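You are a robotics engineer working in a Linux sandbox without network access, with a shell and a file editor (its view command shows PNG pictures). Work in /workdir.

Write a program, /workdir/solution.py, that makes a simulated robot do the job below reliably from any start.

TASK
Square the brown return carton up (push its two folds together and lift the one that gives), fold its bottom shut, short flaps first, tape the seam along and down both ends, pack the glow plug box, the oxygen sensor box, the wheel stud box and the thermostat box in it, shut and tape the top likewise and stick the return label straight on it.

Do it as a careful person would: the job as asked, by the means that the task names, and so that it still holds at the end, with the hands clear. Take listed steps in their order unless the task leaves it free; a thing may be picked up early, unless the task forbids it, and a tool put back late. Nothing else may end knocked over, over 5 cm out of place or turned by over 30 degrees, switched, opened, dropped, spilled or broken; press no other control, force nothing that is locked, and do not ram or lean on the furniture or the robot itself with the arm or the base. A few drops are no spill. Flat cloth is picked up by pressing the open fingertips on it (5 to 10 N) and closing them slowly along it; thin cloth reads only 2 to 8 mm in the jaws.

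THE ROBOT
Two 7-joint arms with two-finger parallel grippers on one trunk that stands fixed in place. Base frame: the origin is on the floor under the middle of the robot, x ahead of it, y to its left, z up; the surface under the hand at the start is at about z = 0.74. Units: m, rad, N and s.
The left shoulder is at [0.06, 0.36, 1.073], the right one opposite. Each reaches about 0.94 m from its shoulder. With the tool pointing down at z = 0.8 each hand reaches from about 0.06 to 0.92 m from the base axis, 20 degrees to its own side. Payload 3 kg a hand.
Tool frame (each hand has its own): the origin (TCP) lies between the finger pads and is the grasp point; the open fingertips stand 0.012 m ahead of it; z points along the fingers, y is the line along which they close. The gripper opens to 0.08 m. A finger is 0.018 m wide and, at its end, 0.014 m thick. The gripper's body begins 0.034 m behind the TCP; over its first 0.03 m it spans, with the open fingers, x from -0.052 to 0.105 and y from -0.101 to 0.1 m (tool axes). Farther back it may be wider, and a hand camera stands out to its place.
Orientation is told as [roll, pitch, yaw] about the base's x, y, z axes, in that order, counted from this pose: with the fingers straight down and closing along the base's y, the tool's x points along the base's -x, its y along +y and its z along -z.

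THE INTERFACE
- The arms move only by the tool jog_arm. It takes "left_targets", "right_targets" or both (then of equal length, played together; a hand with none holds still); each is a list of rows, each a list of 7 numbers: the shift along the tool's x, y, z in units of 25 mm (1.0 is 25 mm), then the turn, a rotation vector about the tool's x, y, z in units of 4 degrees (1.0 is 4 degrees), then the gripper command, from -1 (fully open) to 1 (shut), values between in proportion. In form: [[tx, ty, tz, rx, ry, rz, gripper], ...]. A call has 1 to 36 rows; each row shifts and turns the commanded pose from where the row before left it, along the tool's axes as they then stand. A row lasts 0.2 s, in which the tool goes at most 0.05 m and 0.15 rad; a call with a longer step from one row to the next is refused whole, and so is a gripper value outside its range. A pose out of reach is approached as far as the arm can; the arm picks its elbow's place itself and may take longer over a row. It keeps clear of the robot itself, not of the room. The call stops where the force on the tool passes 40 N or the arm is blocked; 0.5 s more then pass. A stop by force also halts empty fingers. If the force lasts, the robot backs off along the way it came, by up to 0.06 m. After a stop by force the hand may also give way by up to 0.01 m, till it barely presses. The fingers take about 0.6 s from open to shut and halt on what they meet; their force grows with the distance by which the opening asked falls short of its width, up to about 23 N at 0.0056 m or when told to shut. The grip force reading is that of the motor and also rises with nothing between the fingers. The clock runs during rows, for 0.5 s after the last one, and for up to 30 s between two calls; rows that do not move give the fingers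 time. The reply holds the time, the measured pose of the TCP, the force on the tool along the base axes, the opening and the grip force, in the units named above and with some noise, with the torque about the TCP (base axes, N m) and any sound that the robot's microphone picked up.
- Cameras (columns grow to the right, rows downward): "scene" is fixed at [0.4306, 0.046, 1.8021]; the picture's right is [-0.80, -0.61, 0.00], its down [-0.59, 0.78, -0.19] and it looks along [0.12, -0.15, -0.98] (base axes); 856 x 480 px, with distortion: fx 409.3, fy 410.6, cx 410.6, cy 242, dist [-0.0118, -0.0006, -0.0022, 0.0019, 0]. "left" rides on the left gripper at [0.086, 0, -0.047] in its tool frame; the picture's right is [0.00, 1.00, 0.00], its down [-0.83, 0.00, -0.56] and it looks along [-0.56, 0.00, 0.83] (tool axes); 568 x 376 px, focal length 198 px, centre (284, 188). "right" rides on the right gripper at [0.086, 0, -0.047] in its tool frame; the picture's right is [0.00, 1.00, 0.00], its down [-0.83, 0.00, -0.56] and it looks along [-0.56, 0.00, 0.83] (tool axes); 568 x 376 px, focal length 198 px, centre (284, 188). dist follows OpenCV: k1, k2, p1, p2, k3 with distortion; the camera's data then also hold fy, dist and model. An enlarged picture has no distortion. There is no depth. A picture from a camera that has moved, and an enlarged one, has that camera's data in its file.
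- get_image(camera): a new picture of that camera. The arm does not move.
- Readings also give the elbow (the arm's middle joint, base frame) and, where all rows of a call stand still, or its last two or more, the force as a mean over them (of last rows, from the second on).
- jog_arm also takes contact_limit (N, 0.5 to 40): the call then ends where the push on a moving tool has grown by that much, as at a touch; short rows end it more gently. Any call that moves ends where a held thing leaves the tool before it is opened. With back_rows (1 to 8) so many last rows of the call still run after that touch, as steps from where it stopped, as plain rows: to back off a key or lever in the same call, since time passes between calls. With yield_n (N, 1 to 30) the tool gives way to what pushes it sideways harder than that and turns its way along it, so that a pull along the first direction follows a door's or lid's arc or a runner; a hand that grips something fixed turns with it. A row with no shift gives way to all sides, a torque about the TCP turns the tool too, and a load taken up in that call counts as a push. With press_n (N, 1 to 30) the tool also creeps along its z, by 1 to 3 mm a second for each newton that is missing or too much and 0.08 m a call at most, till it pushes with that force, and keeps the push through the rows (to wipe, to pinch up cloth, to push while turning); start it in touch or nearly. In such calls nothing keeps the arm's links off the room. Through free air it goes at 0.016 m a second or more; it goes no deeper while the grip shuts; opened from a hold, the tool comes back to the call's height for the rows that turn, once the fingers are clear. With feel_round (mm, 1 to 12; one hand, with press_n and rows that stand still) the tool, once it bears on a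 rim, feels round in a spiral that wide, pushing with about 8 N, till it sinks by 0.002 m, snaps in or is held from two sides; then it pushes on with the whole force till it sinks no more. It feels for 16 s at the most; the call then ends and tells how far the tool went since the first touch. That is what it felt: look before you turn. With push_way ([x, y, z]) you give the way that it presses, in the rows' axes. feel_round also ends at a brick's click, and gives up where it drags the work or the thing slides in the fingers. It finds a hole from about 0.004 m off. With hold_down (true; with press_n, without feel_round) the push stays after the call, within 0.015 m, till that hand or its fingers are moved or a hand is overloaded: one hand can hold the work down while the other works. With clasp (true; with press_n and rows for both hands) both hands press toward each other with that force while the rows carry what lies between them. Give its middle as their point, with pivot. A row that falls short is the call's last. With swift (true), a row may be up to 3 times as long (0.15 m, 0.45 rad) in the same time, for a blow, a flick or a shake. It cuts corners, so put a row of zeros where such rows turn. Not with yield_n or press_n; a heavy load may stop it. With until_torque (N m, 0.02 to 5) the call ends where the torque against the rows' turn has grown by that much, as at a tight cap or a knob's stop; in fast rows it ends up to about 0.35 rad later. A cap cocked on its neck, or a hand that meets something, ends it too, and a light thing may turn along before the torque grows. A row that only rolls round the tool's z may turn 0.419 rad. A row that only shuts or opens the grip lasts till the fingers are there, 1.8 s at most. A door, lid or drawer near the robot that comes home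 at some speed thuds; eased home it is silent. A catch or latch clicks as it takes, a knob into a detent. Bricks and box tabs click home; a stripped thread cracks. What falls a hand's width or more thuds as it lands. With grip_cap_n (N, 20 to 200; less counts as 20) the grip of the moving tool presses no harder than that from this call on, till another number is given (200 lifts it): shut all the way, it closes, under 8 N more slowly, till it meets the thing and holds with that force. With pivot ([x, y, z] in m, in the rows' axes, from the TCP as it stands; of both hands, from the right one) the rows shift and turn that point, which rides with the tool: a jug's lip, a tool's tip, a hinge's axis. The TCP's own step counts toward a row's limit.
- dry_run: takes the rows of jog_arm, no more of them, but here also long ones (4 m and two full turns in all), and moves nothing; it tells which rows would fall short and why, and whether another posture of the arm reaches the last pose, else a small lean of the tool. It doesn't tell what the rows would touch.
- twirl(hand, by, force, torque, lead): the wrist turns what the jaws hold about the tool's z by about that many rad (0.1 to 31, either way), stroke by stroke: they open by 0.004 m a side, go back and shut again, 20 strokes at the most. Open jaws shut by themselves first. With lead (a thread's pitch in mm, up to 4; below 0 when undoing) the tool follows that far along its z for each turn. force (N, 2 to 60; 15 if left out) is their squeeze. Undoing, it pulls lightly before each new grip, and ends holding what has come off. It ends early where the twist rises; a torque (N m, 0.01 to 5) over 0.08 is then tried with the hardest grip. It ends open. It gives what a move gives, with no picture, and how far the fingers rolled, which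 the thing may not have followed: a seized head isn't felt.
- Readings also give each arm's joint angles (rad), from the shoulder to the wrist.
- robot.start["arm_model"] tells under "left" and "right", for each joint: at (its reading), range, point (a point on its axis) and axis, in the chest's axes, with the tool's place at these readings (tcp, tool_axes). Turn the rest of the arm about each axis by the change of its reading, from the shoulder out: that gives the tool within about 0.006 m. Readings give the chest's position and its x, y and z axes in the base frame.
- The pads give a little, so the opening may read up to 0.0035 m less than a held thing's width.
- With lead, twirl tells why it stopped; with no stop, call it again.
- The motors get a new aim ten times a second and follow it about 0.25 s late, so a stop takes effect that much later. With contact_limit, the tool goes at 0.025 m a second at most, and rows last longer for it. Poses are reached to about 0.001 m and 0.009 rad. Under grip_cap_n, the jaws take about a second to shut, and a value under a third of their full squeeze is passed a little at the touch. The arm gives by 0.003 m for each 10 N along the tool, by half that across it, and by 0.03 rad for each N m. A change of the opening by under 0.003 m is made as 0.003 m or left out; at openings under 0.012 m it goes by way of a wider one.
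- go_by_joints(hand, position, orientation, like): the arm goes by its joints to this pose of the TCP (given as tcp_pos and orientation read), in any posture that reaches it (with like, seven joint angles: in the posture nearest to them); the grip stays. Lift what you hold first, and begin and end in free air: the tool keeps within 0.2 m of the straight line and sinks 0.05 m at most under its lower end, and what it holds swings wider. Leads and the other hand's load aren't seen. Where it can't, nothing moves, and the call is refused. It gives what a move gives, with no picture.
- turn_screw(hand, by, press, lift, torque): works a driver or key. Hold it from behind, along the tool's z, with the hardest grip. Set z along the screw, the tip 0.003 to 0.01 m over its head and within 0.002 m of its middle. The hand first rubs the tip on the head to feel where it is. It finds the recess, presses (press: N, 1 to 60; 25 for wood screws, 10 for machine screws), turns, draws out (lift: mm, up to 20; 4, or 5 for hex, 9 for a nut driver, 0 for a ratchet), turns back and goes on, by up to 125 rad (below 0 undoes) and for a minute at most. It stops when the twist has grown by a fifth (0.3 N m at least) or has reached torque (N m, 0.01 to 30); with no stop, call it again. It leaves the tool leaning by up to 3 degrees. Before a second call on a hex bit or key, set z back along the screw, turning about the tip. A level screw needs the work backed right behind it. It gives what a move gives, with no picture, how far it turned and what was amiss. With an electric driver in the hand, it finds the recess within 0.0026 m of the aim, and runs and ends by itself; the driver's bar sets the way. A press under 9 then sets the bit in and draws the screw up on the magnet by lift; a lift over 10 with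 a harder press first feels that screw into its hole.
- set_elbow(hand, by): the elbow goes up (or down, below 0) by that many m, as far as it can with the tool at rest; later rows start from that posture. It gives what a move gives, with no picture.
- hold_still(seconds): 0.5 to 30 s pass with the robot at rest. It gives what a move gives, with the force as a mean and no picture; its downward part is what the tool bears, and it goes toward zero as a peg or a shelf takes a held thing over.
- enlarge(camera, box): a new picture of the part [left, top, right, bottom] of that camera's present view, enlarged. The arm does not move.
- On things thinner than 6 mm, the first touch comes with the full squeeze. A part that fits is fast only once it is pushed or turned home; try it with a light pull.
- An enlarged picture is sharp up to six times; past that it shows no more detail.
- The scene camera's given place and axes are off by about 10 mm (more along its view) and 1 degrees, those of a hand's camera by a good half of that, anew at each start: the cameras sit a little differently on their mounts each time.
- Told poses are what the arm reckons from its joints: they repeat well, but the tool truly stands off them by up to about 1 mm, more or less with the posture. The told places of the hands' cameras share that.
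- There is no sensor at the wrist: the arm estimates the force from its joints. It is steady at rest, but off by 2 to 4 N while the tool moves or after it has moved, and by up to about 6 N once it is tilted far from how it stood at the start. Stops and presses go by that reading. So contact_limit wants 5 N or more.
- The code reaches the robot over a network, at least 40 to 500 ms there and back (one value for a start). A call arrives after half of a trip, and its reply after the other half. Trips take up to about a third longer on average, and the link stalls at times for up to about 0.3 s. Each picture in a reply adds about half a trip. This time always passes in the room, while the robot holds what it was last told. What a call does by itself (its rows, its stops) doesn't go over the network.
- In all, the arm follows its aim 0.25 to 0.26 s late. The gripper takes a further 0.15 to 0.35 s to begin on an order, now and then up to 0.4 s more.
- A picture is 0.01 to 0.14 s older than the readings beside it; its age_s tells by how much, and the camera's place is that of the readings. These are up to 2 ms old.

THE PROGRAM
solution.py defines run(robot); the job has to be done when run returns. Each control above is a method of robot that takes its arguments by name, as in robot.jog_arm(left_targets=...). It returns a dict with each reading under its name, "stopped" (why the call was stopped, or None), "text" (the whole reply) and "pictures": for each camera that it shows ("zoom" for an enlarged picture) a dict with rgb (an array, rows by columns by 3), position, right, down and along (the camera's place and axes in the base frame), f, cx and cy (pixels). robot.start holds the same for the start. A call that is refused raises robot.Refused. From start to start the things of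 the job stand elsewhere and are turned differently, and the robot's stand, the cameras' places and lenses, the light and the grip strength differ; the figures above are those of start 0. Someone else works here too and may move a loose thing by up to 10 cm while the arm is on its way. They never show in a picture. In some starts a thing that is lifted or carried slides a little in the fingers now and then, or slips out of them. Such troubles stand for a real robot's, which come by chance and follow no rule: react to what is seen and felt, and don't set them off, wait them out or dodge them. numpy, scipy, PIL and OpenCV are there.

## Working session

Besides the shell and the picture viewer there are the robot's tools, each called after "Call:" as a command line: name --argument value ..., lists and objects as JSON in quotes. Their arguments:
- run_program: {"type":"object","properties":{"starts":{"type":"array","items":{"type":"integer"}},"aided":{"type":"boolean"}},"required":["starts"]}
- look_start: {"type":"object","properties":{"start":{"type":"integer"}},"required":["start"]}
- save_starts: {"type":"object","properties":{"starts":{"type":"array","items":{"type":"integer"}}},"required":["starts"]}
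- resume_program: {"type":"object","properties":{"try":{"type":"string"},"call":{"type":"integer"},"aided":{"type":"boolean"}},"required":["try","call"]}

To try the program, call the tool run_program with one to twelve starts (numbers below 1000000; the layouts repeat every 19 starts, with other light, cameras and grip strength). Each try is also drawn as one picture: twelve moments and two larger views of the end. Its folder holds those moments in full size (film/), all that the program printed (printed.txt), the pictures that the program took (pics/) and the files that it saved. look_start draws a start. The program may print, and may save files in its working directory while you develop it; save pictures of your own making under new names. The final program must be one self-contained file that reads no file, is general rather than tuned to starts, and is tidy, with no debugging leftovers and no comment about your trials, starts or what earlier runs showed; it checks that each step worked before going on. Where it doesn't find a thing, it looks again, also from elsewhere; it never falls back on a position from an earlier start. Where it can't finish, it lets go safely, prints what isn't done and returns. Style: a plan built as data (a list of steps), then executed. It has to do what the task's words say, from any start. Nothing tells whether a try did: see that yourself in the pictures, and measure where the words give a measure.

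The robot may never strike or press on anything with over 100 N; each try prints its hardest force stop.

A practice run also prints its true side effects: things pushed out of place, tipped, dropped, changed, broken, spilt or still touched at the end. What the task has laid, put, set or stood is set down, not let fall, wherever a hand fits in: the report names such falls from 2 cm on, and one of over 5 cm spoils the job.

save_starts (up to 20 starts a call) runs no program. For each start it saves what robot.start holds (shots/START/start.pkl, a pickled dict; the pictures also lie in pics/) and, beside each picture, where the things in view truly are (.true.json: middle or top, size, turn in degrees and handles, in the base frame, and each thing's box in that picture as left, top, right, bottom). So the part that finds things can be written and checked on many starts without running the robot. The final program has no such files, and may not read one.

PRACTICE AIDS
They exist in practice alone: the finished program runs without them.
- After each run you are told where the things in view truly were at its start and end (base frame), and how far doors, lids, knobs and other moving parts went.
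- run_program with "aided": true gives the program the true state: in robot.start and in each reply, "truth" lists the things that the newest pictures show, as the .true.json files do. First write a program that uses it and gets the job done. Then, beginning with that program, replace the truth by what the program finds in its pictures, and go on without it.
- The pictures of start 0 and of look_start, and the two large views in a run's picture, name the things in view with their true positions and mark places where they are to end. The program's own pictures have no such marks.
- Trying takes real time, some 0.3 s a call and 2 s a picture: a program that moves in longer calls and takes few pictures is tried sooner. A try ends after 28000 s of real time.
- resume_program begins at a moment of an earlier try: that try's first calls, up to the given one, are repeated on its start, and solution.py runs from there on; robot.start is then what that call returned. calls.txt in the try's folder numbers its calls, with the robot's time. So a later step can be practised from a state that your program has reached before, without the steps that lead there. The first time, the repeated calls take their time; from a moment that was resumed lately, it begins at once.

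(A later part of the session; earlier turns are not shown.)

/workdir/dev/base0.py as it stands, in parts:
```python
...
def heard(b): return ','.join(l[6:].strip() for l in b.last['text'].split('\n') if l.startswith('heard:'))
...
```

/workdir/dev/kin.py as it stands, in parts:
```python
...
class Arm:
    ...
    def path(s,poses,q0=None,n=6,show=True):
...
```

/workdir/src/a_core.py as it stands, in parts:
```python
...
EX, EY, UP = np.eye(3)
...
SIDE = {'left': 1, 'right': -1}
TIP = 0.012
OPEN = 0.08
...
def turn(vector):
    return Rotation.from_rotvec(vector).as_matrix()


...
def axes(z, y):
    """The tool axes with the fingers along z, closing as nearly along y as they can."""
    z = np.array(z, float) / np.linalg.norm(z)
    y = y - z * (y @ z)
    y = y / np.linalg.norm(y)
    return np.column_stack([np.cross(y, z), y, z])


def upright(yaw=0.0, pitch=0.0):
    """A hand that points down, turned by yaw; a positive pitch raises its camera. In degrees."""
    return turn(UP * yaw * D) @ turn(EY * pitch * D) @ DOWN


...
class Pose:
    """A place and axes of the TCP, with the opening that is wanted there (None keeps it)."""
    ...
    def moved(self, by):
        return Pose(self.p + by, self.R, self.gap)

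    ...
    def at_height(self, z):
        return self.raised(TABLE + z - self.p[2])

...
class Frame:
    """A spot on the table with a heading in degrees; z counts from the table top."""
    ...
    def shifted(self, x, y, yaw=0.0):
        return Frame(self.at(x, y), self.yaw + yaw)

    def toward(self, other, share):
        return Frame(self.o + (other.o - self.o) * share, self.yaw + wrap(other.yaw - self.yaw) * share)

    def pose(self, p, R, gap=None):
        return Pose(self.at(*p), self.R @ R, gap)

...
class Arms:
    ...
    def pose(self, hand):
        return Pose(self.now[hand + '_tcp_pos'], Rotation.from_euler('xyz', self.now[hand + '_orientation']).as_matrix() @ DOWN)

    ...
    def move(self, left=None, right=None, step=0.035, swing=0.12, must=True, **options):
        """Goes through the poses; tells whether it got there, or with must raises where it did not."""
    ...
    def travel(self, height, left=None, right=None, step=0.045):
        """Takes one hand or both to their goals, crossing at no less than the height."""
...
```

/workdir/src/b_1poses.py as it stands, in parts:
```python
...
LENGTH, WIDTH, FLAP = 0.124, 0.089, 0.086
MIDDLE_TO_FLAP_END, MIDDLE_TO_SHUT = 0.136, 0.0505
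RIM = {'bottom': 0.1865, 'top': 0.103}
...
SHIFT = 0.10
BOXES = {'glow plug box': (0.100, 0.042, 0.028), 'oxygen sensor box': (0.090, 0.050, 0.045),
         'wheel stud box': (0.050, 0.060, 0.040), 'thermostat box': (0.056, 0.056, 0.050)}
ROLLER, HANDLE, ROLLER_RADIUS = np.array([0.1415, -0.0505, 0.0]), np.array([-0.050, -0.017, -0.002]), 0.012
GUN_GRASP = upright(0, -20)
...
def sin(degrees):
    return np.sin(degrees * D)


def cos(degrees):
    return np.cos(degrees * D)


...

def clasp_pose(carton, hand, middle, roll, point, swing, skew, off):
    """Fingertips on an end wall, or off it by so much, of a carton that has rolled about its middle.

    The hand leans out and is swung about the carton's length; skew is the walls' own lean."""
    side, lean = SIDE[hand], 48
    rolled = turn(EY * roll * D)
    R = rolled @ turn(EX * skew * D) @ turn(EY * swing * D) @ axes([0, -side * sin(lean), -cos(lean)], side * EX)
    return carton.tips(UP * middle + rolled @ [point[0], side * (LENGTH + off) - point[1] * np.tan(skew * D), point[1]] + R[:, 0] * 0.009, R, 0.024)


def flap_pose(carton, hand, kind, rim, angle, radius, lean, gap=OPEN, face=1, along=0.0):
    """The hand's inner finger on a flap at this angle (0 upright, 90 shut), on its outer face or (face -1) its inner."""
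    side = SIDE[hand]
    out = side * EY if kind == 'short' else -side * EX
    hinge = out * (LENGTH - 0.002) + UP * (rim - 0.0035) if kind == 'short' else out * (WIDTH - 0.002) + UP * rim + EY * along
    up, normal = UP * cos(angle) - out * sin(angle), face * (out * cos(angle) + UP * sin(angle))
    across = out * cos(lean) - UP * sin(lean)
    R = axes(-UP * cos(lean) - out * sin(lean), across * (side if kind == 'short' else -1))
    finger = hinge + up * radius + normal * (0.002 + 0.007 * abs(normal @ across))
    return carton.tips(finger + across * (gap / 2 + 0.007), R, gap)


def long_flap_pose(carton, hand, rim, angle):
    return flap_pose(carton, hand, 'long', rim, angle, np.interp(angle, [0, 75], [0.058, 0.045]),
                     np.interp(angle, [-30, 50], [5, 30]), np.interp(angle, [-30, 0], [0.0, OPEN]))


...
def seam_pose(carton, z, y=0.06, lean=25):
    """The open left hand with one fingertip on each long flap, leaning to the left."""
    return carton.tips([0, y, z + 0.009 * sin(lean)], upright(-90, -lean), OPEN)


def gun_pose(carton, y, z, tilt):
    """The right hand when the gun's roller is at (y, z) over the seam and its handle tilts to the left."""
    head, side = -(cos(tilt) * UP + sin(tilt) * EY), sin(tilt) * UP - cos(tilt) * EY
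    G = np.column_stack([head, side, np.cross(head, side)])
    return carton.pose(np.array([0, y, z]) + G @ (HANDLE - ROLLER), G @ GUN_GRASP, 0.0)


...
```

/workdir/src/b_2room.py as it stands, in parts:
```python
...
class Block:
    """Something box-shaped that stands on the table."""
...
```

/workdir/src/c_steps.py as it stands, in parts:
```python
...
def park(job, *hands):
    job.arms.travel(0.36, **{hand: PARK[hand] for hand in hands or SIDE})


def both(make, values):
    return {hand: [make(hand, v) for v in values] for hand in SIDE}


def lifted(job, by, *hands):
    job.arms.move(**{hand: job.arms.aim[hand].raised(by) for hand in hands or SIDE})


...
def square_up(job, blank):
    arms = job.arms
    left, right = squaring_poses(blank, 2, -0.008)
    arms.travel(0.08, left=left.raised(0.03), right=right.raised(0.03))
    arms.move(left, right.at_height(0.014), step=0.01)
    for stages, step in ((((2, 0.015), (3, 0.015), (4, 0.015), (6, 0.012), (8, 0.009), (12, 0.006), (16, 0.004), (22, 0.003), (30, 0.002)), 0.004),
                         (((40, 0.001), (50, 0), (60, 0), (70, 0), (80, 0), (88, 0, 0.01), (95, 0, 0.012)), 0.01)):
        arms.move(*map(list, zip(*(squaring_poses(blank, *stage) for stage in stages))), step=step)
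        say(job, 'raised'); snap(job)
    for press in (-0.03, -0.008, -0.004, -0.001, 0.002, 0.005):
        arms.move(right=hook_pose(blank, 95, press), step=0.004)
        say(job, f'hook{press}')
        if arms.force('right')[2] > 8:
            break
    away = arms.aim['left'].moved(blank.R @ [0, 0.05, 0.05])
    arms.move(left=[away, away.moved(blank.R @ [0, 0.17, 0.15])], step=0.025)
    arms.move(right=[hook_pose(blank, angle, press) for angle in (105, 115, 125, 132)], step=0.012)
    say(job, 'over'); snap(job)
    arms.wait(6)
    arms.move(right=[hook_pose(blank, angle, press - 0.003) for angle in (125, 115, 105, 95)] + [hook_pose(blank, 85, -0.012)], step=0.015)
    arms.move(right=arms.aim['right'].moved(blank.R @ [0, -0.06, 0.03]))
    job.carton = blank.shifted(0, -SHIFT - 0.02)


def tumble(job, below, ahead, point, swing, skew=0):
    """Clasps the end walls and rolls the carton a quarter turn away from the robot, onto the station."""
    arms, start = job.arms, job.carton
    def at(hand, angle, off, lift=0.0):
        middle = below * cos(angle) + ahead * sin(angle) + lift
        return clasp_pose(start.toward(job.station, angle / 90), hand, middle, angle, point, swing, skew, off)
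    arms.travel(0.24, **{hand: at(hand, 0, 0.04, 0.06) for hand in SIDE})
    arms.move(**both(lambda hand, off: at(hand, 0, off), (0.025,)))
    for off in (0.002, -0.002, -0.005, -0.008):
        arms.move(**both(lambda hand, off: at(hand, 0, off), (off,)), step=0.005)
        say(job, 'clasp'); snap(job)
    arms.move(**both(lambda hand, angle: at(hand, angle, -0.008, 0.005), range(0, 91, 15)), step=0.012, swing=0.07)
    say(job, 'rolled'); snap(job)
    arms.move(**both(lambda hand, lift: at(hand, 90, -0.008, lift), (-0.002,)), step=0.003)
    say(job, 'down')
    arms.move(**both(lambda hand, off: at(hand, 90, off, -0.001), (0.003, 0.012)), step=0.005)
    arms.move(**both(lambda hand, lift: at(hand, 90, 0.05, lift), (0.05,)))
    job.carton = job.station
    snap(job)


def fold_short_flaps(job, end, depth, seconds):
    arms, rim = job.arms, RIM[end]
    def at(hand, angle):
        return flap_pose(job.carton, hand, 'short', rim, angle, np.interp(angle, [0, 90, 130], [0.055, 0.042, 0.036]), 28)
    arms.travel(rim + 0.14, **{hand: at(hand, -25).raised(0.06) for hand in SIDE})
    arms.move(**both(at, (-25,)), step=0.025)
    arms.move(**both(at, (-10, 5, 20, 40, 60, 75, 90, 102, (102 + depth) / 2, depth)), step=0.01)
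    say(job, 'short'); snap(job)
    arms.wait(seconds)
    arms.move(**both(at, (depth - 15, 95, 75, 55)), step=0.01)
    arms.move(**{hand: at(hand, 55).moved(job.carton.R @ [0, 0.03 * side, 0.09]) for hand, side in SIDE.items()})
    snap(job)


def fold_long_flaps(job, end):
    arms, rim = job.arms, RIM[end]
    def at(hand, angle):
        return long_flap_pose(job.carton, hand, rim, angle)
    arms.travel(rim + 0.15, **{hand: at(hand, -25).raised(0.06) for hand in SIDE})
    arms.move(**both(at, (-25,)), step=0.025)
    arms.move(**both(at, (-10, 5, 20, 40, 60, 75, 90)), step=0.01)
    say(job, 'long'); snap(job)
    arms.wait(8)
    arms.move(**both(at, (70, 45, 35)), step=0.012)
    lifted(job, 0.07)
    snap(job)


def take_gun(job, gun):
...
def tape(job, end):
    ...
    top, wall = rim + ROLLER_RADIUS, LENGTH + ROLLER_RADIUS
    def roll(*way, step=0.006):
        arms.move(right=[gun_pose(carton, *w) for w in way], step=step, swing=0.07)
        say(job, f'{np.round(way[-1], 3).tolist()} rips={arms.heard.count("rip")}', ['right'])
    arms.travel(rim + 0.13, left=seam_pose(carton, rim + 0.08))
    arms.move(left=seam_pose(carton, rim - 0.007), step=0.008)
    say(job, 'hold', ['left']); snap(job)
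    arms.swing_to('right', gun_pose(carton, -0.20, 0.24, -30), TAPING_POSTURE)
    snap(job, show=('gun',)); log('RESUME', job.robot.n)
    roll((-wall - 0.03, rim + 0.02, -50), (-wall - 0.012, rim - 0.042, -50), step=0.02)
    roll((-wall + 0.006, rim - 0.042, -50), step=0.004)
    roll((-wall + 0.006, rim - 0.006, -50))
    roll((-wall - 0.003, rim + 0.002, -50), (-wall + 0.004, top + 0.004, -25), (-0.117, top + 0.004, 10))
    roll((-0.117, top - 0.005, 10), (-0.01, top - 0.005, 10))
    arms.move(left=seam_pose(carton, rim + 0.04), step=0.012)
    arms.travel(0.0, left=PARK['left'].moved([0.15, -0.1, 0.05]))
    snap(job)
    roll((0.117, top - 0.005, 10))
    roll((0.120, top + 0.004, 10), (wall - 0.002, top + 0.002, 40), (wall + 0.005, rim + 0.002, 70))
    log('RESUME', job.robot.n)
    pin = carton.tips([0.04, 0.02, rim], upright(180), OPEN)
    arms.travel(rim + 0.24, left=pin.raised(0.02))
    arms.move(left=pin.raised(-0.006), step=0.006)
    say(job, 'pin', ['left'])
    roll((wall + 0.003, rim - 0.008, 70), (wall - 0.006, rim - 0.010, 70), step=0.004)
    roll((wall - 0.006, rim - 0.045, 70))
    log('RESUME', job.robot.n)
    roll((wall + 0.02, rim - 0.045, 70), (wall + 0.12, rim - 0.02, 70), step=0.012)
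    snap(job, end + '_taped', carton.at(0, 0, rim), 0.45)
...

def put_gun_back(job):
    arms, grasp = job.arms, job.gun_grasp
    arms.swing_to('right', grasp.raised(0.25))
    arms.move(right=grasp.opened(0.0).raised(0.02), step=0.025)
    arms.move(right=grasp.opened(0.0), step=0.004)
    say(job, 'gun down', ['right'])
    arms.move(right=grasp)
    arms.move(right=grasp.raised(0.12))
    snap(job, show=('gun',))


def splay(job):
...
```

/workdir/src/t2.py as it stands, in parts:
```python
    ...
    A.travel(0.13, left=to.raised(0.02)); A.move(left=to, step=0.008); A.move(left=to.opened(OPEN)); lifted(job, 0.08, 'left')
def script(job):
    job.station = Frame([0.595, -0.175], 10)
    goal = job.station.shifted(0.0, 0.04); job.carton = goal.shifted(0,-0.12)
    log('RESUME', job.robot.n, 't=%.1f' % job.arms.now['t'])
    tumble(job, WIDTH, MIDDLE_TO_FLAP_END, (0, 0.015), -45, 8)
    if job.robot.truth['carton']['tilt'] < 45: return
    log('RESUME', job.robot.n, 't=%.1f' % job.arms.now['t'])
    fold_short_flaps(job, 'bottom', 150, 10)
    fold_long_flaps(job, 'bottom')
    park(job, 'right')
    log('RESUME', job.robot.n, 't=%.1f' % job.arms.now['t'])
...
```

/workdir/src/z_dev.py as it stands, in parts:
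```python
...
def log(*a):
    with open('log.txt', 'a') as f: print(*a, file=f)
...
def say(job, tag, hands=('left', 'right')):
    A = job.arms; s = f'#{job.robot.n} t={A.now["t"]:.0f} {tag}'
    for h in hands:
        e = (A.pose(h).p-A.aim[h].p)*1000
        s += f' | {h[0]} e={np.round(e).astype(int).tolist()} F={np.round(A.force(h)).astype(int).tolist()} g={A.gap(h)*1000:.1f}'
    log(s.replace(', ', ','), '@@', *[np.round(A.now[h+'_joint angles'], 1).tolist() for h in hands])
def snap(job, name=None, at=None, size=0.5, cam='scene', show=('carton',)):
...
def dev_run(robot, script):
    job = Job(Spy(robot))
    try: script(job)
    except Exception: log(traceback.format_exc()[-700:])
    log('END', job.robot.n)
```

```bash
cd /workdir/src; python3 - <<'E'
s=open('b_1poses.py').read()
a=s.index("def clasp_pose"); b=s.index("def flap_pose")
s=s[:a]+'''def clasp_pose(hand, off):
    """Fingertips on an end wall of the standing carton, or off it by so much, from the carton's middle."""
    side, lean = SIDE[hand], 47
    R = turn(EY * -45 * D) @ axes([0, -side * sin(lean), -cos(lean)], side * EX)
    return Pose(side * (LENGTH + off) * EY + R[:, 0] * 0.009 - R[:, 2] * TIP, R, 0.05)


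def pinch_pose(hand, gap, back=0.0):
    """Fingers on the near short flap of the lying carton, or back from it by so much, from the carton's middle."""
    pitch, z = {'left': (-70, 0.015), 'right': (-55, 0.055)}[hand]
    return Pose([-0.125 - back, SIDE[hand] * (LENGTH - 0.002), z], upright(0, pitch), gap)


def rolled_pose(carton, middle, roll, pose):
    """Where a pose on the carton gets to when the carton's middle is at that height and it has rolled away from the robot."""
    R = turn(EY * roll * D)
    return carton.pose(UP * middle + R @ pose.p, R @ pose.R, pose.gap)


'''+s[b:]
open('b_1poses.py','w').write(s)
s=open('c_steps.py').read()
a=s.index("def tumble"); b=s.index("def fold_short")
s=s[:a]+'''def quarter_roll(job, grips, below, ahead, goal):
    """Rolls the held carton a quarter turn away from the robot and sets it down at the goal."""
    def at(hand, angle, lift):
        return rolled_pose(job.carton.toward(goal, angle / 90), below * cos(angle) + ahead * sin(angle) + lift, angle, grips[hand])
    job.arms.move(**both(lambda hand, angle: at(hand, angle, 0.004), range(0, 91, 15)), step=0.012, swing=0.07)
    say(job, 'rolled'); snap(job)
    job.arms.move(**both(lambda hand, lift: at(hand, 90, lift), (-0.001,)), step=0.003)
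    say(job, 'down')
    job.carton = goal


def stand_up(job, ahead):
    """Takes the lying carton by its near short flaps and stands it on the station with that end up."""
    arms = job.arms
    def at(hand, gap, back):
        return rolled_pose(job.carton, WIDTH, 0, pinch_pose(hand, gap, back))
    arms.travel(0.27, **{hand: Pose(at(hand, 0.05, 0.05).at_height(0.25).p, job.carton.R @ upright(0, -35), 0.05) for hand in SIDE})
    arms.move(**both(lambda hand, back: at(hand, 0.05, back), (0.035,)))
    arms.move(**both(lambda hand, back: at(hand, 0.05, back), (0.0,)), step=0.012)
    arms.move(**both(lambda hand, gap: at(hand, gap, 0.0), (0.0,)))
    say(job, 'pinch'); snap(job)
    quarter_roll(job, {hand: pinch_pose(hand, 0.0) for hand in SIDE}, WIDTH, ahead, job.station)
    for back in (0.0, 0.06):
        arms.move(**{hand: rolled_pose(job.carton, ahead, 90, pinch_pose(hand, 0.04, back)) for hand in SIDE}, step=0.02)
    snap(job)


def lay_down(job):
    """Clasps the end walls of the standing carton and lays it down with its open end toward the robot."""
    arms = job.arms
    def at(hand, off, lift=0.0):
        return rolled_pose(job.carton, MIDDLE_TO_FLAP_END + lift, 0, clasp_pose(hand, off))
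    arms.travel(0.26, **{hand: at(hand, 0.04, 0.06) for hand in SIDE})
    arms.move(**both(at, (0.02,)))
    for off in (0.002, -0.003, -0.006):
        arms.move(**both(at, (off,)), step=0.005)
        say(job, 'clasp'); snap(job)
    quarter_roll(job, {hand: clasp_pose(hand, -0.006) for hand in SIDE}, MIDDLE_TO_FLAP_END, WIDTH, job.station.shifted(0.03, 0))
    arms.move(**both(lambda hand, off: rolled_pose(job.carton, WIDTH, 90, clasp_pose(hand, off)), (0.003, 0.012)), step=0.005)
    arms.move(**{hand: rolled_pose(job.carton, WIDTH + 0.06, 90, clasp_pose(hand, 0.05)) for hand in SIDE})
    snap(job)


'''+s[b:]
s=s.replace("blank.shifted(0, -SHIFT - 0.02)","blank.shifted(0, -SHIFT - 0.01)")
open('c_steps.py','w').write(s)
s=open('t2.py').read()
a=s.index("def script")
s=s[:a]+'''def mark(job): log('RESUME', job.robot.n, 't=%.1f' % job.arms.now['t'])
def script(job):
    job.station = Frame([0.595, -0.175], 10); job.carton = job.station.shifted(0.0, -0.07)
    stand_up(job, MIDDLE_TO_FLAP_END); mark(job)
    fold_short_flaps(job, 'bottom', 150, 10); mark(job)
    fold_long_flaps(job, 'bottom')
    park(job, 'right'); mark(job)
def run(robot): dev_run(robot, script)
'''
open('t2.py','w').write(s)
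E
./B t2.py
```

```text
(no output)
```

Call:
resume_program --try "037_start12" --call 54 --aided true

```text
start 12: the program ran to its end; ended at 163 s after 33 calls; force stops 0; side effects: none; picture: runs/046_start12/film.png
truly, at the start (base frame, m): brown return carton middle [0.596, -0.26, 0.742], turned -98.0 degrees; glow plug box middle [0.579, 0.056, 0.754], turned -21.0 degrees; brown return carton inside top [0.552, -0.253, 0.828], turned -98.0 degrees; oxygen sensor box middle [0.533, 0.187, 0.762], turned 28.0 degrees; wheel stud box middle [0.679, -0.04, 0.76], turned 98.0 degrees; thermostat box middle [0.667, 0.234, 0.765], turned -20.0 degrees; return label middle [0.792, 0.004, 0.815], turned -116.0 degrees; brown return carton left wall middle [0.601, -0.225, 0.749], turned to 2.0 degrees (shut 90.0, open 0.0); brown return carton left bottom flap middle [0.512, -0.212, 0.749], turned to 0.0 degrees (shut 90.0, open 0.0); brown return carton front bottom flap middle [0.503, -0.246, 0.742], turned to 0.0 degrees (shut 90.0, open 0.0); brown return carton back wall middle [0.571, -0.428, 0.752], turned to 178.0 degrees (shut 90.0, open 0.0); brown return carton back bottom flap middle [0.479, -0.414, 0.752], turned to 0.0 degrees (shut 90.0, open 0.0); brown return carton left top flap middle [0.69, -0.238, 0.749], turned to 0.0 degrees (shut 90.0, open 0.0); brown return carton front top flap middle [0.689, -0.274, 0.742], turned to 0.0 degrees (shut 90.0, open 0.0); brown return carton back top flap middle [0.664, -0.442, 0.752], turned to 0.0 degrees (shut 90.0, open 0.0); label feeder middle [0.815, -0.007, 0.777], turned -116.0 degrees
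truly, at the end (base frame, m): brown return carton middle [0.51, -0.192, 0.876], turned -79.0 degrees; glow plug box middle [0.68, 0.139, 0.754], turned 0.0 degrees; brown return carton inside top [0.595, -0.176, 0.921], turned -79.0 degrees; oxygen sensor box middle [0.533, 0.187, 0.762], turned 28.0 degrees; wheel stud box middle [0.56, 0.299, 0.76], turned -90.0 degrees; thermostat box middle [0.667, 0.239, 0.765], turned -18.0 degrees; return label middle [0.792, 0.004, 0.815], turned -116.0 degrees; brown return carton front bottom flap middle [0.542, -0.186, 0.956], turned to 48.6 degrees (shut 90.0, open 0.0); brown return carton back bottom flap middle [0.65, -0.169, 0.956], turned to 47.7 degrees (shut 90.0, open 0.0); brown return carton back wall middle [0.681, -0.163, 0.876], turned to 91.0 degrees (shut 90.0, open 0.0); brown return carton left bottom flap middle [0.58, -0.1, 0.924], turned to 88.5 degrees (shut 90.0, open 0.0); brown return carton right bottom flap middle [0.61, -0.255, 0.925], turned to 88.0 degrees (shut 90.0, open 0.0); brown return carton left wall middle [0.573, -0.058, 0.876], turned to 89.0 degrees (shut 90.0, open 0.0); brown return carton front top flap middle [0.511, -0.192, 0.783], turned to 1.5 degrees (shut 90.0, open 0.0); brown return carton back top flap middle [0.68, -0.163, 0.783], turned to 0.7 degrees (shut 90.0, open 0.0); brown return carton left top flap middle [0.573, -0.058, 0.787], turned to 0.0 degrees (shut 90.0, open 0.0)
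truly, parts that move: brown return carton left wall turns from 90 (shut) to 0 (open) degrees: 2 at the start, 2 to 90 on the way, 89 at the end; brown return carton left bottom flap turns from 90 (shut) to 0 (open) degrees: 0 at the start, -0.3 to 146 on the way, 88.5 at the end; brown return carton front bottom flap turns from 90 (shut) to 0 (open) degrees: 0 at the start, 0 to 83.8 on the way, 48.6 at the end; brown return carton back wall turns from 90 (shut) to 0 (open) degrees: 178 at the start, 90 to 178 on the way, 91 at the end; brown return carton back bottom flap turns from 90 (shut) to 0 (open) degrees: 0 at the start, 0 to 82.2 on the way, 47.7 at the end; brown return carton left top flap turns from 90 (shut) to 0 (open) degrees: 0 at the start, 0 to 0 on the way, 0 at the end; brown return carton front top flap turns from 90 (shut) to 0 (open) degrees: 0 at the start, 0 to 1.5 on the way, 1.5 at the end; brown return carton back top flap turns from 90 (shut) to 0 (open) degrees: 0 at the start, -0.2 to 1.1 on the way, 0.7 at the end
```

```bash
/workdir/dev/L -v
```

```text
#6 t=103 pinch | l e=[0,0,-1] F=[-1,-2,-1] g=3.4 | r e=[0,-1,0] F=[-2,2,-3] g=3.4 @@ [2.2, 1.3, -1.2, 2.0, -0.3, 0.4, 2.0] [-0.7, 0.0, 0.6, 2.7, 2.7, 0.5, -2.9]
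#7   S  lw=90
#8 t=109 rolled | l e=[0,-1,0] F=[0,-2,2] g=3.4 | r e=[0,-1,1] F=[0,-4,-1] g=3.4 @@ [1.0, 0.7, -0.6, 1.3, 0.6, 1.6, 0.5] [-0.3, 0.8, 0.7, 1.1, -0.4, 1.9, 0.2]
#9   S  carton=[-88,68,139]/-80/90 lw=90
#10 t=110 down | l e=[1,-2,5] F=[-1,-2,9] g=3.4 | r e=[0,-2,3] F=[-2,-4,6] g=3.4 @@ [1.0, 0.7, -0.6, 1.3, 0.6, 1.5, 0.5] [-0.3, 0.8, 0.7, 1.2, -0.4, 1.9, 0.2]
#13   S  carton=[-86,-1,136]/-80/90 lw=90
RESUME 13 t=113.7
#17 t=122 short | l e=[0,-2,2] F=[-1,-5,5] g=79.9 | r e=[0,1,2] F=[-1,6,4] g=79.9 @@ [1.1, 0.5, -0.5, 2.0, 1.2, 0.6, -0.1] [-0.8, 0.5, 0.8, 2.1, 0.1, 0.8, -0.3]
#18   S  carton=[-85,-1,136]/-80/90 lbf=145 lw=90 rbf=143
#22   S  carton=[-86,-1,136]/-80/90 lbf=89 lw=90 rbf=87
RESUME 22 t=136.4
#23   !dry_run left hand would fall short: row 5 (row 5: the arm would meet the other arm; short by 0.011 m and 0.087 rad; another posture of the arm reaches the last pose)
#29 t=150 long | l e=[2,-2,5] F=[4,-3,7] g=79.9 | r e=[-1,-1,5] F=[-4,-5,8] g=79.9 @@ [1.5, 0.7, -0.6, 1.7, -0.2, 0.6, -0.2] [-0.2, 1.1, 0.9, 1.1, -0.6, 1.8, -1.2]
#30   S  bbf=81 carton=[-87,-3,136]/-79/90 fbf=82 lbf=89 lw=89 rbf=89
#33   !jog_arm left hand out of reach, approached as far as the arm can: row 1 (row 1: the arm would meet the other arm; short by 0.013 m and 0.0 rad)
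 ~~~~~~^^^^^
  File "solution.py", line 649, in script
    fold_long_flaps(job, 'bottom')
    ~~~~~~~~~~~~~~~^^^^^^^^^^^^^^^
  File "solution.py", line 496, in fold_long_flaps
    lifted(job, 0.07)
    ~~~~~~^^^^^^^^^^^
  File "solution.py", line 390, in lifted
    job.arms.move(**{hand: job.arms.aim[hand].raised(by) for hand in hands or SIDE})
    ~~~~~~~~~~~~~^^^^^^^^^^^^^^^^^^^^^^^^^^^^^^^^^^^^^^^^^^^^^^^^^^^^^^^^^^^^^^^^^^^
  File "solution.py", line 185, in move
    raise Trouble('a move was cut short: ' + why)
<run_path>.Trouble: a move was cut short: left hand out of reach, approached as far as the arm can: row 1 (row 1: the arm would meet the other arm; short by 0.013 m and 0.0 rad)

END 33
offset 54 (046_start12)
```

```bash
cd /workdir/src; python3 - <<'E'
s=open('b_1poses.py').read()
s=s.replace("gap=OPEN, face=1, along=0.0):","gap=OPEN, face=1, along=0.0, pitch=0.0):")
s=s.replace("""across * (side if kind == 'short' else -1))
    finger = hinge + up * radius + normal * (0.002 + 0.007 * abs(normal @ across))""","""across * (side if kind == 'short' else -1)) @ turn(EY * pitch * D)
    finger = hinge + up * radius + normal * (0.002 + 0.007 * abs(normal @ across) + 0.009 * abs(normal @ R[:, 0]))""")
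s=s.replace("np.interp(angle, [-30, 0], [0.0, OPEN]))","np.interp(angle, [-30, 0], [0.0, OPEN]), pitch=-18)")
open('b_1poses.py','w').write(s)
s=open('c_steps.py').read()
s=s.replace("""    arms.move(**both(at, (70, 45, 35)), step=0.012)
    lifted(job, 0.07)
""","""    arms.move(**both(at, (70, 45, 35)), step=0.012)
    arms.move(**{hand: at(hand, 35).moved(job.carton.R @ [0, 0.04 * side, 0.07]) for hand, side in SIDE.items()})
""")
s=s.replace("log('RESUME', job.robot.n)","mark(job)")
open('c_steps.py','w').write(s)
s=open('z_dev.py').read()
s+='''def mark(job): log('RESUME', job.robot.n, 't=%.1f' % job.arms.now['t'])
def tframe(job, name, dyaw=0):
    t = job.robot.truth[name]; return Frame(t['centre'], t['yaw']+dyaw)
def tblocks(job, but=None):
    return [Block(tframe(job, n), job.robot.truth[n]['size']) for n in [*BOXES, 'label feeder'] if n != but and n in job.robot.truth]
def run(robot): dev_run(robot, script)
'''
open('z_dev.py','w').write(s)
open('t2.py','w').write('''def script(job):
    job.station = job.carton = Frame([0.595, -0.175], 10)
    fold_long_flaps(job, 'bottom')
    park(job); mark(job)
    take_gun(job, Frame([0.75, -0.6], 29)); mark(job)
    tape(job, 'bottom')
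    put_gun_back(job); mark(job)
''')
E
python3 - <<'E'
import sys; sys.path.insert(0,'/workdir/src')
exec(open('/workdir/src/a_core.py').read()); exec(open('/workdir/src/b_1poses.py').read())
for h in SIDE: print(h, long_flap_pose(Frame([0,0],0),h,0.1865,60).R.round(2).T)
E
./B t2.py
```

```text
left [[ 0.15  0.95 -0.27]
 [ 0.87  0.    0.5 ]
 [ 0.48 -0.31 -0.82]]
right [[-0.15 -0.95 -0.27]
 [-0.87  0.    0.5 ]
 [-0.48  0.31 -0.82]]
```

Call:
resume_program --try "046_start12" --call 76 --aided true

```text
start 12: the program ran to its end; ended at 231 s after 41 calls; force stops 0; side effects: pr gun is still touched; picture: runs/047_start12/film.png
truly, at the start (base frame, m): brown return carton middle [0.596, -0.26, 0.742], turned -98.0 degrees; glow plug box middle [0.579, 0.056, 0.754], turned -21.0 degrees; brown return carton inside top [0.552, -0.253, 0.828], turned -98.0 degrees; oxygen sensor box middle [0.533, 0.187, 0.762], turned 28.0 degrees; wheel stud box middle [0.679, -0.04, 0.76], turned 98.0 degrees; thermostat box middle [0.667, 0.234, 0.765], turned -20.0 degrees; return label middle [0.792, 0.004, 0.815], turned -116.0 degrees; brown return carton left wall middle [0.601, -0.225, 0.749], turned to 2.0 degrees (shut 90.0, open 0.0); brown return carton left bottom flap middle [0.512, -0.212, 0.749], turned to 0.0 degrees (shut 90.0, open 0.0); brown return carton front bottom flap middle [0.503, -0.246, 0.742], turned to 0.0 degrees (shut 90.0, open 0.0); brown return carton back wall middle [0.571, -0.428, 0.752], turned to 178.0 degrees (shut 90.0, open 0.0); brown return carton back bottom flap middle [0.479, -0.414, 0.752], turned to 0.0 degrees (shut 90.0, open 0.0); brown return carton left top flap middle [0.69, -0.238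, 0.749], turned to 0.0 degrees (shut 90.0, open 0.0); brown return carton front top flap middle [0.689, -0.274, 0.742], turned to 0.0 degrees (shut 90.0, open 0.0); brown return carton back top flap middle [0.664, -0.442, 0.752], turned to 0.0 degrees (shut 90.0, open 0.0); label feeder middle [0.815, -0.007, 0.777], turned -116.0 degrees
truly, at the end (base frame, m): brown return carton middle [0.508, -0.19, 0.876], turned -83.0 degrees; glow plug box middle [0.68, 0.139, 0.754], turned 0.0 degrees; brown return carton inside top [0.595, -0.18, 0.921], turned -83.0 degrees; oxygen sensor box middle [0.533, 0.187, 0.762], turned 28.0 degrees; wheel stud box middle [0.56, 0.299, 0.76], turned -90.0 degrees; thermostat box middle [0.667, 0.239, 0.765], turned -18.0 degrees; return label middle [0.792, 0.004, 0.815], turned -116.0 degrees; red tape gun middle [0.55, 0.078, 1.026], turned -80.0 degrees; brown return carton left wall middle [0.58, -0.057, 0.876], turned to 90.8 degrees (shut 90.0, open 0.0); brown return carton left bottom flap middle [0.586, -0.1, 0.923], turned to 90.4 degrees (shut 90.0, open 0.0); brown return carton left top flap middle [0.58, -0.057, 0.787], turned to 0.0 degrees (shut 90.0, open 0.0); brown return carton front bottom flap middle [0.551, -0.185, 0.927], turned to 90.3 degrees (shut 90.0, open 0.0); brown return carton back bottom flap middle [0.638, -0.172, 0.927], turned to 90.3 degrees (shut 90.0, open 0.0); brown return carton back wall middle [0.681, -0.167, 0.876], turned to 89.2 degrees (shut 90.0, open 0.0); label feeder middle [0.815, -0.007, 0.777], turned -116.0 degrees; brown return carton front top flap middle [0.51, -0.19, 0.783], turned to 1.6 degrees (shut 90.0, open 0.0)
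truly, parts that move: brown return carton left wall turns from 90 (shut) to 0 (open) degrees: 2 at the start, 2 to 91.1 on the way, 90.8 at the end; brown return carton left bottom flap turns from 90 (shut) to 0 (open) degrees: 0 at the start, -0.3 to 146 on the way, 90.4 at the end; brown return carton front bottom flap turns from 90 (shut) to 0 (open) degrees: 0 at the start, 0 to 90.3 on the way, 90.3 at the end; brown return carton back wall turns from 90 (shut) to 0 (open) degrees: 178 at the start, 88.9 to 178 on the way, 89.2 at the end; brown return carton back bottom flap turns from 90 (shut) to 0 (open) degrees: 0 at the start, 0 to 90.3 on the way, 90.3 at the end; brown return carton left top flap turns from 90 (shut) to 0 (open) degrees: 0 at the start, 0 to 0 on the way, 0 at the end; brown return carton front top flap turns from 90 (shut) to 0 (open) degrees: 0 at the start, 0 to 1.6 on the way, 1.6 at the end; brown return carton back top flap turns from 90 (shut) to 0 (open) degrees: 0 at the start, -0.2 to 1.7 on the way, 1.2 at the end
```

```bash
/workdir/dev/L
```

```text
#5 t=146 long | l e=[1,-1,5] F=[3,-4,7] g=79.9 | r e=[-1,0,4] F=[-4,-2,8] g=79.9
#6   S  bbf=83 carton=[-87,0,136]/-83/90 fbf=82 lbf=90 lw=91 rbf=89
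#10   S  bbf=49 carton=[-87,0,136]/-83/90 fbf=49 lbf=89 lw=91 rbf=88
RESUME 12 t=163.6
#17 t=173 gun | r e=[0,0,0] F=[-1,3,-6] g=22.1
RESUME 18 t=175.8
#21 t=184 hold | l e=[1,1,8] F=[1,0,16] g=77.9
#22   S  bbf=90 carton=[-87,0,136]/-83/90 fbf=90 lbf=90 lw=91 rbf=90
#24   S  red=[2,-315,339]/99/90
RESUME 24 t=188.2
#25 t=191 [-0.148,0.144,-50.0] rips=0 | r e=[0,0,0] F=[1,5,-6] g=22.1
#26   !jog_arm heard: rip
#26 t=192 [-0.13,0.144,-50.0] rips=1 | r e=[0,-4,0] F=[0,-3,-7] g=22.1
#27   !jog_arm heard: rip
#27 t=194 [-0.13,0.18,-50.0] rips=1 | r e=[0,-2,-1] F=[1,1,-8] g=22.4
#28   !jog_arm heard: rip
#29 t=204 [-0.117,0.202,10.0] rips=1 | r e=[-1,-1,1] F=[0,3,-7] g=22.1
#30   !jog_arm heard: rip, rip, rip
#30 t=208 [-0.01,0.194,10.0] rips=3 | r e=[-1,0,7] F=[2,1,11] g=22.1
#34   S  bbf=90 carton=[-87,0,136]/-83/90 fbf=90 lbf=90 lw=91 rbf=90
#35   !jog_arm heard: rip, rip, rip
#35 t=220 [0.117,0.194,10.0] rips=3 | r e=[-1,1,6] F=[3,4,15] g=22.1
#37 t=230 [0.141,0.188,70.0] rips=0 | r e=[-2,1,1] F=[-1,2,-5] g=22.1
RESUME 37 t=229.6
#38   !dry_run left hand would fall short: row 5, 6 (row 5: the arm is stretched; short by 0.03 m and 0.14 rad; another posture of the arm reaches the last pose)
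#39   !dry_run left hand would fall short: row 5, 6 (row 5: the arm is stretched; short by 0.03 m and 0.14 rad; another posture of the arm reaches the last pose)
   REFUSED go_by_joints it found no way there; nothing moved
~~^^^^^^^^^^^^^^^^^^^^^^^^^^^^
  File "solution.py", line 208, in swing_to
    self.now = self.robot.go_by_joints(hand=hand, position=goal.p.tolist(), orientation=angles.tolist(), like=list(map(float, like)))
               ~~~~~~~~~~~~~~~~~~~~~~~^^^^^^^^^^^^^^^^^^^^^^^^^^^^^^^^^^^^^^^^^^^^^^^^^^^^^^^^^^^^^^^^^^^^^^^^^^^^^^^^^^^^^^^^^^^^^^^
  File "solution.py", line 591, in call
    try: o = getattr(s._r, name)(**kw)
             ~~~~~~~~~~~~~~~~~~~^^^^^^
           ~~~~~~~~~~~~^^
Refused: it found no way there; nothing moved

END 40
offset 76 (047_start12)
```

```bash
cd /workdir/src; python3 - <<'E'
s=open('b_1poses.py').read()
s=s.replace("OPEN]), pitch=-18)","OPEN]),\n                     along=-0.009 * SIDE[hand], pitch=-18)")
open('b_1poses.py','w').write(s)
s=open('c_steps.py').read()
a=s.index("    pin = carton.tips"); b=s.index("def put_gun_back")
s=s[:a]+'''    tape_end(job, end)
def tape_end(job, end):
    arms, carton, rim = job.arms, job.carton, RIM[end]
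    top, wall = rim + ROLLER_RADIUS, LENGTH + ROLLER_RADIUS
    def roll(*way, step=0.006):
        arms.move(right=[gun_pose(carton, *w) for w in way], step=step, swing=0.07)
        say(job, f'{np.round(way[-1], 3).tolist()} rips={arms.heard.count("rip")}', ['right'])
    over = [seam_pose(carton, rim + z, y, 0) for y, z in ((0.50, 0.24), (0.16, 0.22), (0.02, 0.15), (0.02, 0.02))]
    arms.move(left=over)
    arms.move(left=seam_pose(carton, rim - 0.007, 0.02, 0), step=0.006)
    say(job, 'pin', ['left']); snap(job, 'pin', carton.at(0, 0.1, rim), 0.6)
    roll((wall + 0.003, rim - 0.008, 70), (wall - 0.006, rim - 0.010, 70), step=0.004)
    roll((wall - 0.006, rim - 0.045, 70))
    mark(job)
    roll((wall + 0.02, rim - 0.045, 70), (wall + 0.12, rim - 0.02, 70), step=0.012)
    snap(job, end + '_cut', carton.at(0, 0.1, rim), 0.5)
    arms.move(left=over[::-1])
    park(job, 'left')
    roll((wall + 0.08, rim + 0.10, 45), (0.0, rim + 0.10, 10), (-0.20, 0.24, -30), step=0.035)


'''+s[b:]
open('c_steps.py','w').write(s)
open('t2.py','w').write('''def script(job):
    job.station = job.carton = Frame([0.595, -0.175], 10)
    job.gun_grasp = Frame([0.75, -0.6], 29).pose(HANDLE + UP * 0.029, GUN_GRASP, 0.056)
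    tape_end(job, 'bottom')
    put_gun_back(job); park(job); mark(job)
    snap(job, 'taped', job.carton.at(0, 0, 0.18), 0.35)
    lay_down(job); mark(job)
    stand_up(job, MIDDLE_TO_SHUT); mark(job)
    splay(job); mark(job)
''')
E
./B t2.py
```

```text
(no output)
```

Call:
resume_program --try "047_start12" --call 113 --aided true

```text
start 12: the program ran to its end; ended at 263 s after 15 calls; force stops 0; side effects: pr gun is still touched; picture: runs/048_start12/film.png
truly, at the start (base frame, m): brown return carton middle [0.596, -0.26, 0.742], turned -98.0 degrees; glow plug box middle [0.579, 0.056, 0.754], turned -21.0 degrees; brown return carton inside top [0.552, -0.253, 0.828], turned -98.0 degrees; oxygen sensor box middle [0.533, 0.187, 0.762], turned 28.0 degrees; wheel stud box middle [0.679, -0.04, 0.76], turned 98.0 degrees; thermostat box middle [0.667, 0.234, 0.765], turned -20.0 degrees; return label middle [0.792, 0.004, 0.815], turned -116.0 degrees; brown return carton left wall middle [0.601, -0.225, 0.749], turned to 2.0 degrees (shut 90.0, open 0.0); brown return carton left bottom flap middle [0.512, -0.212, 0.749], turned to 0.0 degrees (shut 90.0, open 0.0); brown return carton front bottom flap middle [0.503, -0.246, 0.742], turned to 0.0 degrees (shut 90.0, open 0.0); brown return carton back wall middle [0.571, -0.428, 0.752], turned to 178.0 degrees (shut 90.0, open 0.0); brown return carton back bottom flap middle [0.479, -0.414, 0.752], turned to 0.0 degrees (shut 90.0, open 0.0); brown return carton left top flap middle [0.69, -0.238, 0.749], turned to 0.0 degrees (shut 90.0, open 0.0); brown return carton front top flap middle [0.689, -0.274, 0.742], turned to 0.0 degrees (shut 90.0, open 0.0); brown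 return carton back top flap middle [0.664, -0.442, 0.752], turned to 0.0 degrees (shut 90.0, open 0.0); label feeder middle [0.815, -0.007, 0.777], turned -116.0 degrees
truly, at the end (base frame, m): brown return carton middle [0.509, -0.19, 0.876], turned -83.0 degrees; glow plug box middle [0.68, 0.139, 0.754], turned 0.0 degrees; brown return carton inside top [0.595, -0.18, 0.921], turned -83.0 degrees; oxygen sensor box middle [0.533, 0.187, 0.762], turned 28.0 degrees; wheel stud box middle [0.56, 0.299, 0.76], turned -90.0 degrees; thermostat box middle [0.667, 0.239, 0.765], turned -18.0 degrees; return label middle [0.792, 0.004, 0.815], turned -116.0 degrees; red tape gun middle [0.651, -0.485, 1.077], turned 101.0 degrees; brown return carton right bottom flap middle [0.604, -0.257, 0.923], turned to 90.4 degrees (shut 90.0, open 0.0); brown return carton right wall middle [0.61, -0.299, 0.876], turned to 90.8 degrees (shut 90.0, open 0.0); brown return carton back bottom flap middle [0.638, -0.172, 0.927], turned to 90.3 degrees (shut 90.0, open 0.0); brown return carton front bottom flap middle [0.551, -0.185, 0.927], turned to 90.3 degrees (shut 90.0, open 0.0); brown return carton right top flap middle [0.609, -0.299, 0.787], turned to 0.0 degrees (shut 90.0, open 0.0); brown return carton back wall middle [0.681, -0.167, 0.876], turned to 89.2 degrees (shut 90.0, open 0.0)
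truly, parts that move: brown return carton left wall turns from 90 (shut) to 0 (open) degrees: 2 at the start, 2 to 91.1 on the way, 90.8 at the end; brown return carton left bottom flap turns from 90 (shut) to 0 (open) degrees: 0 at the start, 0 to 90.5 on the way, 90.4 at the end; brown return carton front bottom flap turns from 90 (shut) to 0 (open) degrees: 0 at the start, 0 to 90.3 on the way, 90.3 at the end; brown return carton back wall turns from 90 (shut) to 0 (open) degrees: 178 at the start, 88.9 to 178 on the way, 89.2 at the end; brown return carton back bottom flap turns from 90 (shut) to 0 (open) degrees: 0 at the start, 0 to 90.3 on the way, 90.3 at the end; brown return carton left top flap turns from 90 (shut) to 0 (open) degrees: 0 at the start, 0 to 0 on the way, 0 at the end; brown return carton front top flap turns from 90 (shut) to 0 (open) degrees: 0 at the start, 0 to 1.6 on the way, 1.6 at the end; brown return carton back top flap turns from 90 (shut) to 0 (open) degrees: 0 at the start, 0 to 1.5 on the way, 1.1 at the end
```

```bash
/workdir/dev/L
```

```text
#3 t=241 pin | l e=[3,1,8] F=[0,1,14] g=79.6
#5   S pin bbf=90 carton=[-87,0,136]/-83/90 fbf=90 lbf=90 lw=91 rbf=90
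#6   !jog_arm heard: rip
#6 t=243 [0.13,0.176,70.0] rips=1 | r e=[-1,2,1] F=[-1,6,-6] g=22.1
#7   !jog_arm heard: rip
#7 t=245 [0.13,0.142,70.0] rips=1 | r e=[0,1,0] F=[-1,5,-8] g=22.1
RESUME 7 t=244.7
#8   !jog_arm heard: snap
#8 t=248 [0.256,0.166,70.0] rips=0 | r e=[0,0,0] F=[0,1,-6] g=22.1
#10   S bottom_cut bbf=90 carton=[-87,-1,136]/-83/90 fbf=90 lbf=90 lw=91 rbf=90
#14 t=263 [-0.2,0.24,-30.0] rips=0 | r e=[1,0,0] F=[-1,5,-6] g=22.1
   REFUSED go_by_joints it found no way there; nothing moved
~^^^^^^^^^^^^^^^^^^^^^^^^^^^^^
  File "solution.py", line 208, in swing_to
    self.now = self.robot.go_by_joints(hand=hand, position=goal.p.tolist(), orientation=angles.tolist(), like=list(map(float, like)))
               ~~~~~~~~~~~~~~~~~~~~~~~^^^^^^^^^^^^^^^^^^^^^^^^^^^^^^^^^^^^^^^^^^^^^^^^^^^^^^^^^^^^^^^^^^^^^^^^^^^^^^^^^^^^^^^^^^^^^^^
  File "solution.py", line 599, in call
    try: o = getattr(s._r, name)(**kw)
             ~~~~~~~~~~~~~~~~~~~^^^^^^
           ~~~~~~~~~~~~^^
Refused: it found no way there; nothing moved

END 14
offset 113 (048_start12)
```

```bash
/workdir/dev/M 2 640 pin bottom_cut; /workdir/dev/L -v | grep '#14'; grep -n "@@" /workdir/runs/047_start12/log.txt | grep "gun\|-0.148"
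```

```text
#14 t=263 [-0.2,0.24,-30.0] rips=0 | r e=[1,0,0] F=[-1,5,-6] g=22.1 @@ [1.5, -0.9, -1.7, 1.9, -2.7, -0.2, -0.9]
5:#17 t=173 gun | r e=[0,0,0] F=[-1,3,-6] g=22.1 @@ [-1.0, 0.9, 0.6, 1.7, -0.3, 0.5, -0.9]
11:#25 t=191 [-0.148,0.144,-50.0] rips=0 | r e=[0,0,0] F=[1,5,-6] g=22.1 @@ [-1.7, 1.5, 1.3, 2.1, -2.0, -0.1, -1.9]
```

View /workdir/view/a.png

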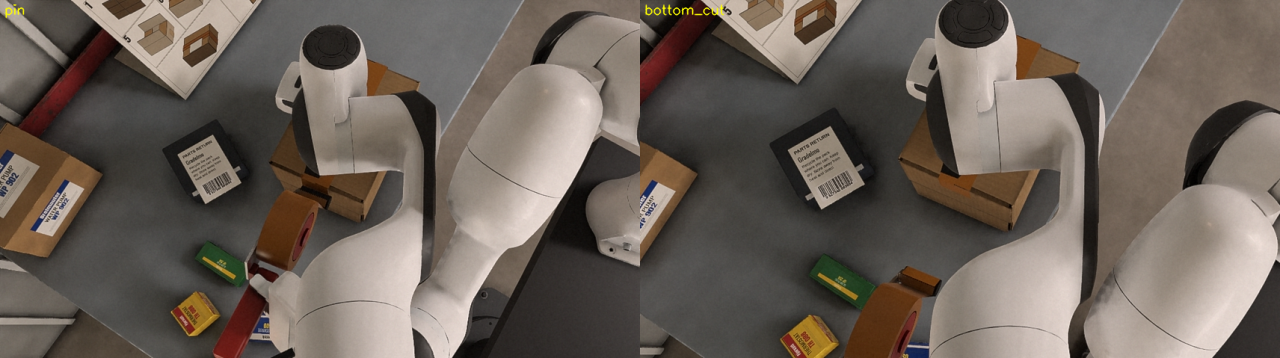

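```bash
cd /workdir/runs; grep -h "@@" 047_start12/log.txt 048_start12/log.txt | grep rips | sed 's/rips.*@@//'
```

```text
#25 t=191 [-0.148,0.144,-50.0]  [-1.7, 1.5, 1.3, 2.1, -2.0, -0.1, -1.9]
#26 t=192 [-0.13,0.144,-50.0]  [-1.7, 1.6, 1.3, 2.1, -2.2, 0.0, -1.8]
#27 t=194 [-0.13,0.18,-50.0]  [-1.7, 1.5, 1.4, 2.2, -2.1, 0.0, -1.8]
#29 t=204 [-0.117,0.202,10.0]  [-1.7, 1.1, 1.9, 2.5, -2.3, 0.7, -1.8]
#30 t=208 [-0.01,0.194,10.0]  [-1.4, 1.0, 1.9, 2.5, -2.3, 0.9, -1.7]
#35 t=220 [0.117,0.194,10.0]  [-1.1, 0.8, 1.9, 2.4, -2.2, 1.1, -1.5]
#37 t=230 [0.141,0.188,70.0]  [0.1, 0.7, 1.1, 2.0, -2.2, 1.7, -2.2]
#6 t=243 [0.13,0.176,70.0]  [0.1, 0.7, 1.0, 2.0, -2.2, 1.6, -2.1]
#7 t=245 [0.13,0.142,70.0]  [0.2, 0.7, 0.9, 2.0, -2.2, 1.6, -2.1]
#8 t=248 [0.256,0.166,70.0]  [0.7, 0.8, 0.7, 1.5, -2.0, 1.6, -2.2]
#14 t=263 [-0.2,0.24,-30.0]  [1.5, -0.9, -1.7, 1.9, -2.7, -0.2, -0.9]
```

```bash
cd /workdir/src; python3 - <<'E'
s=open('c_steps.py').read()
s=s.replace("roll((wall + 0.08, rim + 0.10, 45), (0.0, rim + 0.10, 10), (-0.20, 0.24, -30), step=0.035)",
"""for w in ((wall + 0.03, rim + 0.02, 65), (0.11, top + 0.03, 10), (-0.12, top + 0.03, 10), (-0.20, 0.24, -30)):
        roll(w, step=0.025)""")
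open('c_steps.py','w').write(s)
s=open('a_core.py').read()
s=s.replace("""        self.now = self.robot.go_by_joints(hand=hand, position=goal.p.tolist(), orientation=angles.tolist(), like=list(map(float, like)))
""","""        where = dict(hand=hand, position=goal.p.tolist(), orientation=angles.tolist())
        try:
            self.now = self.robot.go_by_joints(**where, like=list(map(float, like)))
        except self.robot.Refused:
            self.now = self.robot.go_by_joints(**where)
""")
open('a_core.py','w').write(s)
E
./B t2.py
```

```text
(no output)
```

Call:
resume_program --try "047_start12" --call 113 --aided true

```text
start 12: the program ran to its end; ended at 268 s after 19 calls; force stops 0; side effects: pr gun is still touched; picture: runs/049_start12/film.png
truly, at the start (base frame, m): brown return carton middle [0.596, -0.26, 0.742], turned -98.0 degrees; glow plug box middle [0.579, 0.056, 0.754], turned -21.0 degrees; brown return carton inside top [0.552, -0.253, 0.828], turned -98.0 degrees; oxygen sensor box middle [0.533, 0.187, 0.762], turned 28.0 degrees; wheel stud box middle [0.679, -0.04, 0.76], turned 98.0 degrees; thermostat box middle [0.667, 0.234, 0.765], turned -20.0 degrees; return label middle [0.792, 0.004, 0.815], turned -116.0 degrees; brown return carton left wall middle [0.601, -0.225, 0.749], turned to 2.0 degrees (shut 90.0, open 0.0); brown return carton left bottom flap middle [0.512, -0.212, 0.749], turned to 0.0 degrees (shut 90.0, open 0.0); brown return carton front bottom flap middle [0.503, -0.246, 0.742], turned to 0.0 degrees (shut 90.0, open 0.0); brown return carton back wall middle [0.571, -0.428, 0.752], turned to 178.0 degrees (shut 90.0, open 0.0); brown return carton back bottom flap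 middle [0.479, -0.414, 0.752], turned to 0.0 degrees (shut 90.0, open 0.0); brown return carton left top flap middle [0.69, -0.238, 0.749], turned to 0.0 degrees (shut 90.0, open 0.0); brown return carton front top flap middle [0.689, -0.274, 0.742], turned to 0.0 degrees (shut 90.0, open 0.0); brown return carton back top flap middle [0.664, -0.442, 0.752], turned to 0.0 degrees (shut 90.0, open 0.0); label feeder middle [0.815, -0.007, 0.777], turned -116.0 degrees
truly, at the end (base frame, m): brown return carton middle [0.509, -0.191, 0.876], turned -83.0 degrees; glow plug box middle [0.68, 0.139, 0.754], turned 0.0 degrees; brown return carton inside top [0.595, -0.18, 0.921], turned -83.0 degrees; oxygen sensor box middle [0.533, 0.187, 0.762], turned 28.0 degrees; wheel stud box middle [0.56, 0.299, 0.76], turned -90.0 degrees; thermostat box middle [0.667, 0.239, 0.765], turned -18.0 degrees; return label middle [0.792, 0.004, 0.815], turned -116.0 degrees; red tape gun middle [0.652, -0.484, 1.078], turned 101.0 degrees; brown return carton right bottom flap middle [0.604, -0.257, 0.923], turned to 90.4 degrees (shut 90.0, open 0.0); brown return carton right wall middle [0.61, -0.3, 0.876], turned to 90.8 degrees (shut 90.0, open 0.0); brown return carton back bottom flap middle [0.638, -0.173, 0.927], turned to 90.3 degrees (shut 90.0, open 0.0); brown return carton front bottom flap middle [0.552, -0.186, 0.927], turned to 90.3 degrees (shut 90.0, open 0.0); brown return carton back wall middle [0.681, -0.167, 0.876], turned to 89.2 degrees (shut 90.0, open 0.0)
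truly, parts that move: brown return carton left wall turns from 90 (shut) to 0 (open) degrees: 2 at the start, 2 to 90.8 on the way, 90.8 at the end; brown return carton left bottom flap turns from 90 (shut) to 0 (open) degrees: 0 at the start, 0 to 90.5 on the way, 90.4 at the end; brown return carton front bottom flap turns from 90 (shut) to 0 (open) degrees: 0 at the start, 0 to 90.3 on the way, 90.3 at the end; brown return carton back wall turns from 90 (shut) to 0 (open) degrees: 178 at the start, 89.2 to 178 on the way, 89.2 at the end; brown return carton back bottom flap turns from 90 (shut) to 0 (open) degrees: 0 at the start, 0 to 90.3 on the way, 90.3 at the end; brown return carton left top flap turns from 90 (shut) to 0 (open) degrees: 0 at the start, 0 to 0 on the way, 0 at the end; brown return carton front top flap turns from 90 (shut) to 0 (open) degrees: 0 at the start, 0 to 1.6 on the way, 1.2 at the end; brown return carton back top flap turns from 90 (shut) to 0 (open) degrees: 0 at the start, 0 to 1.2 on the way, 1 at the end
```

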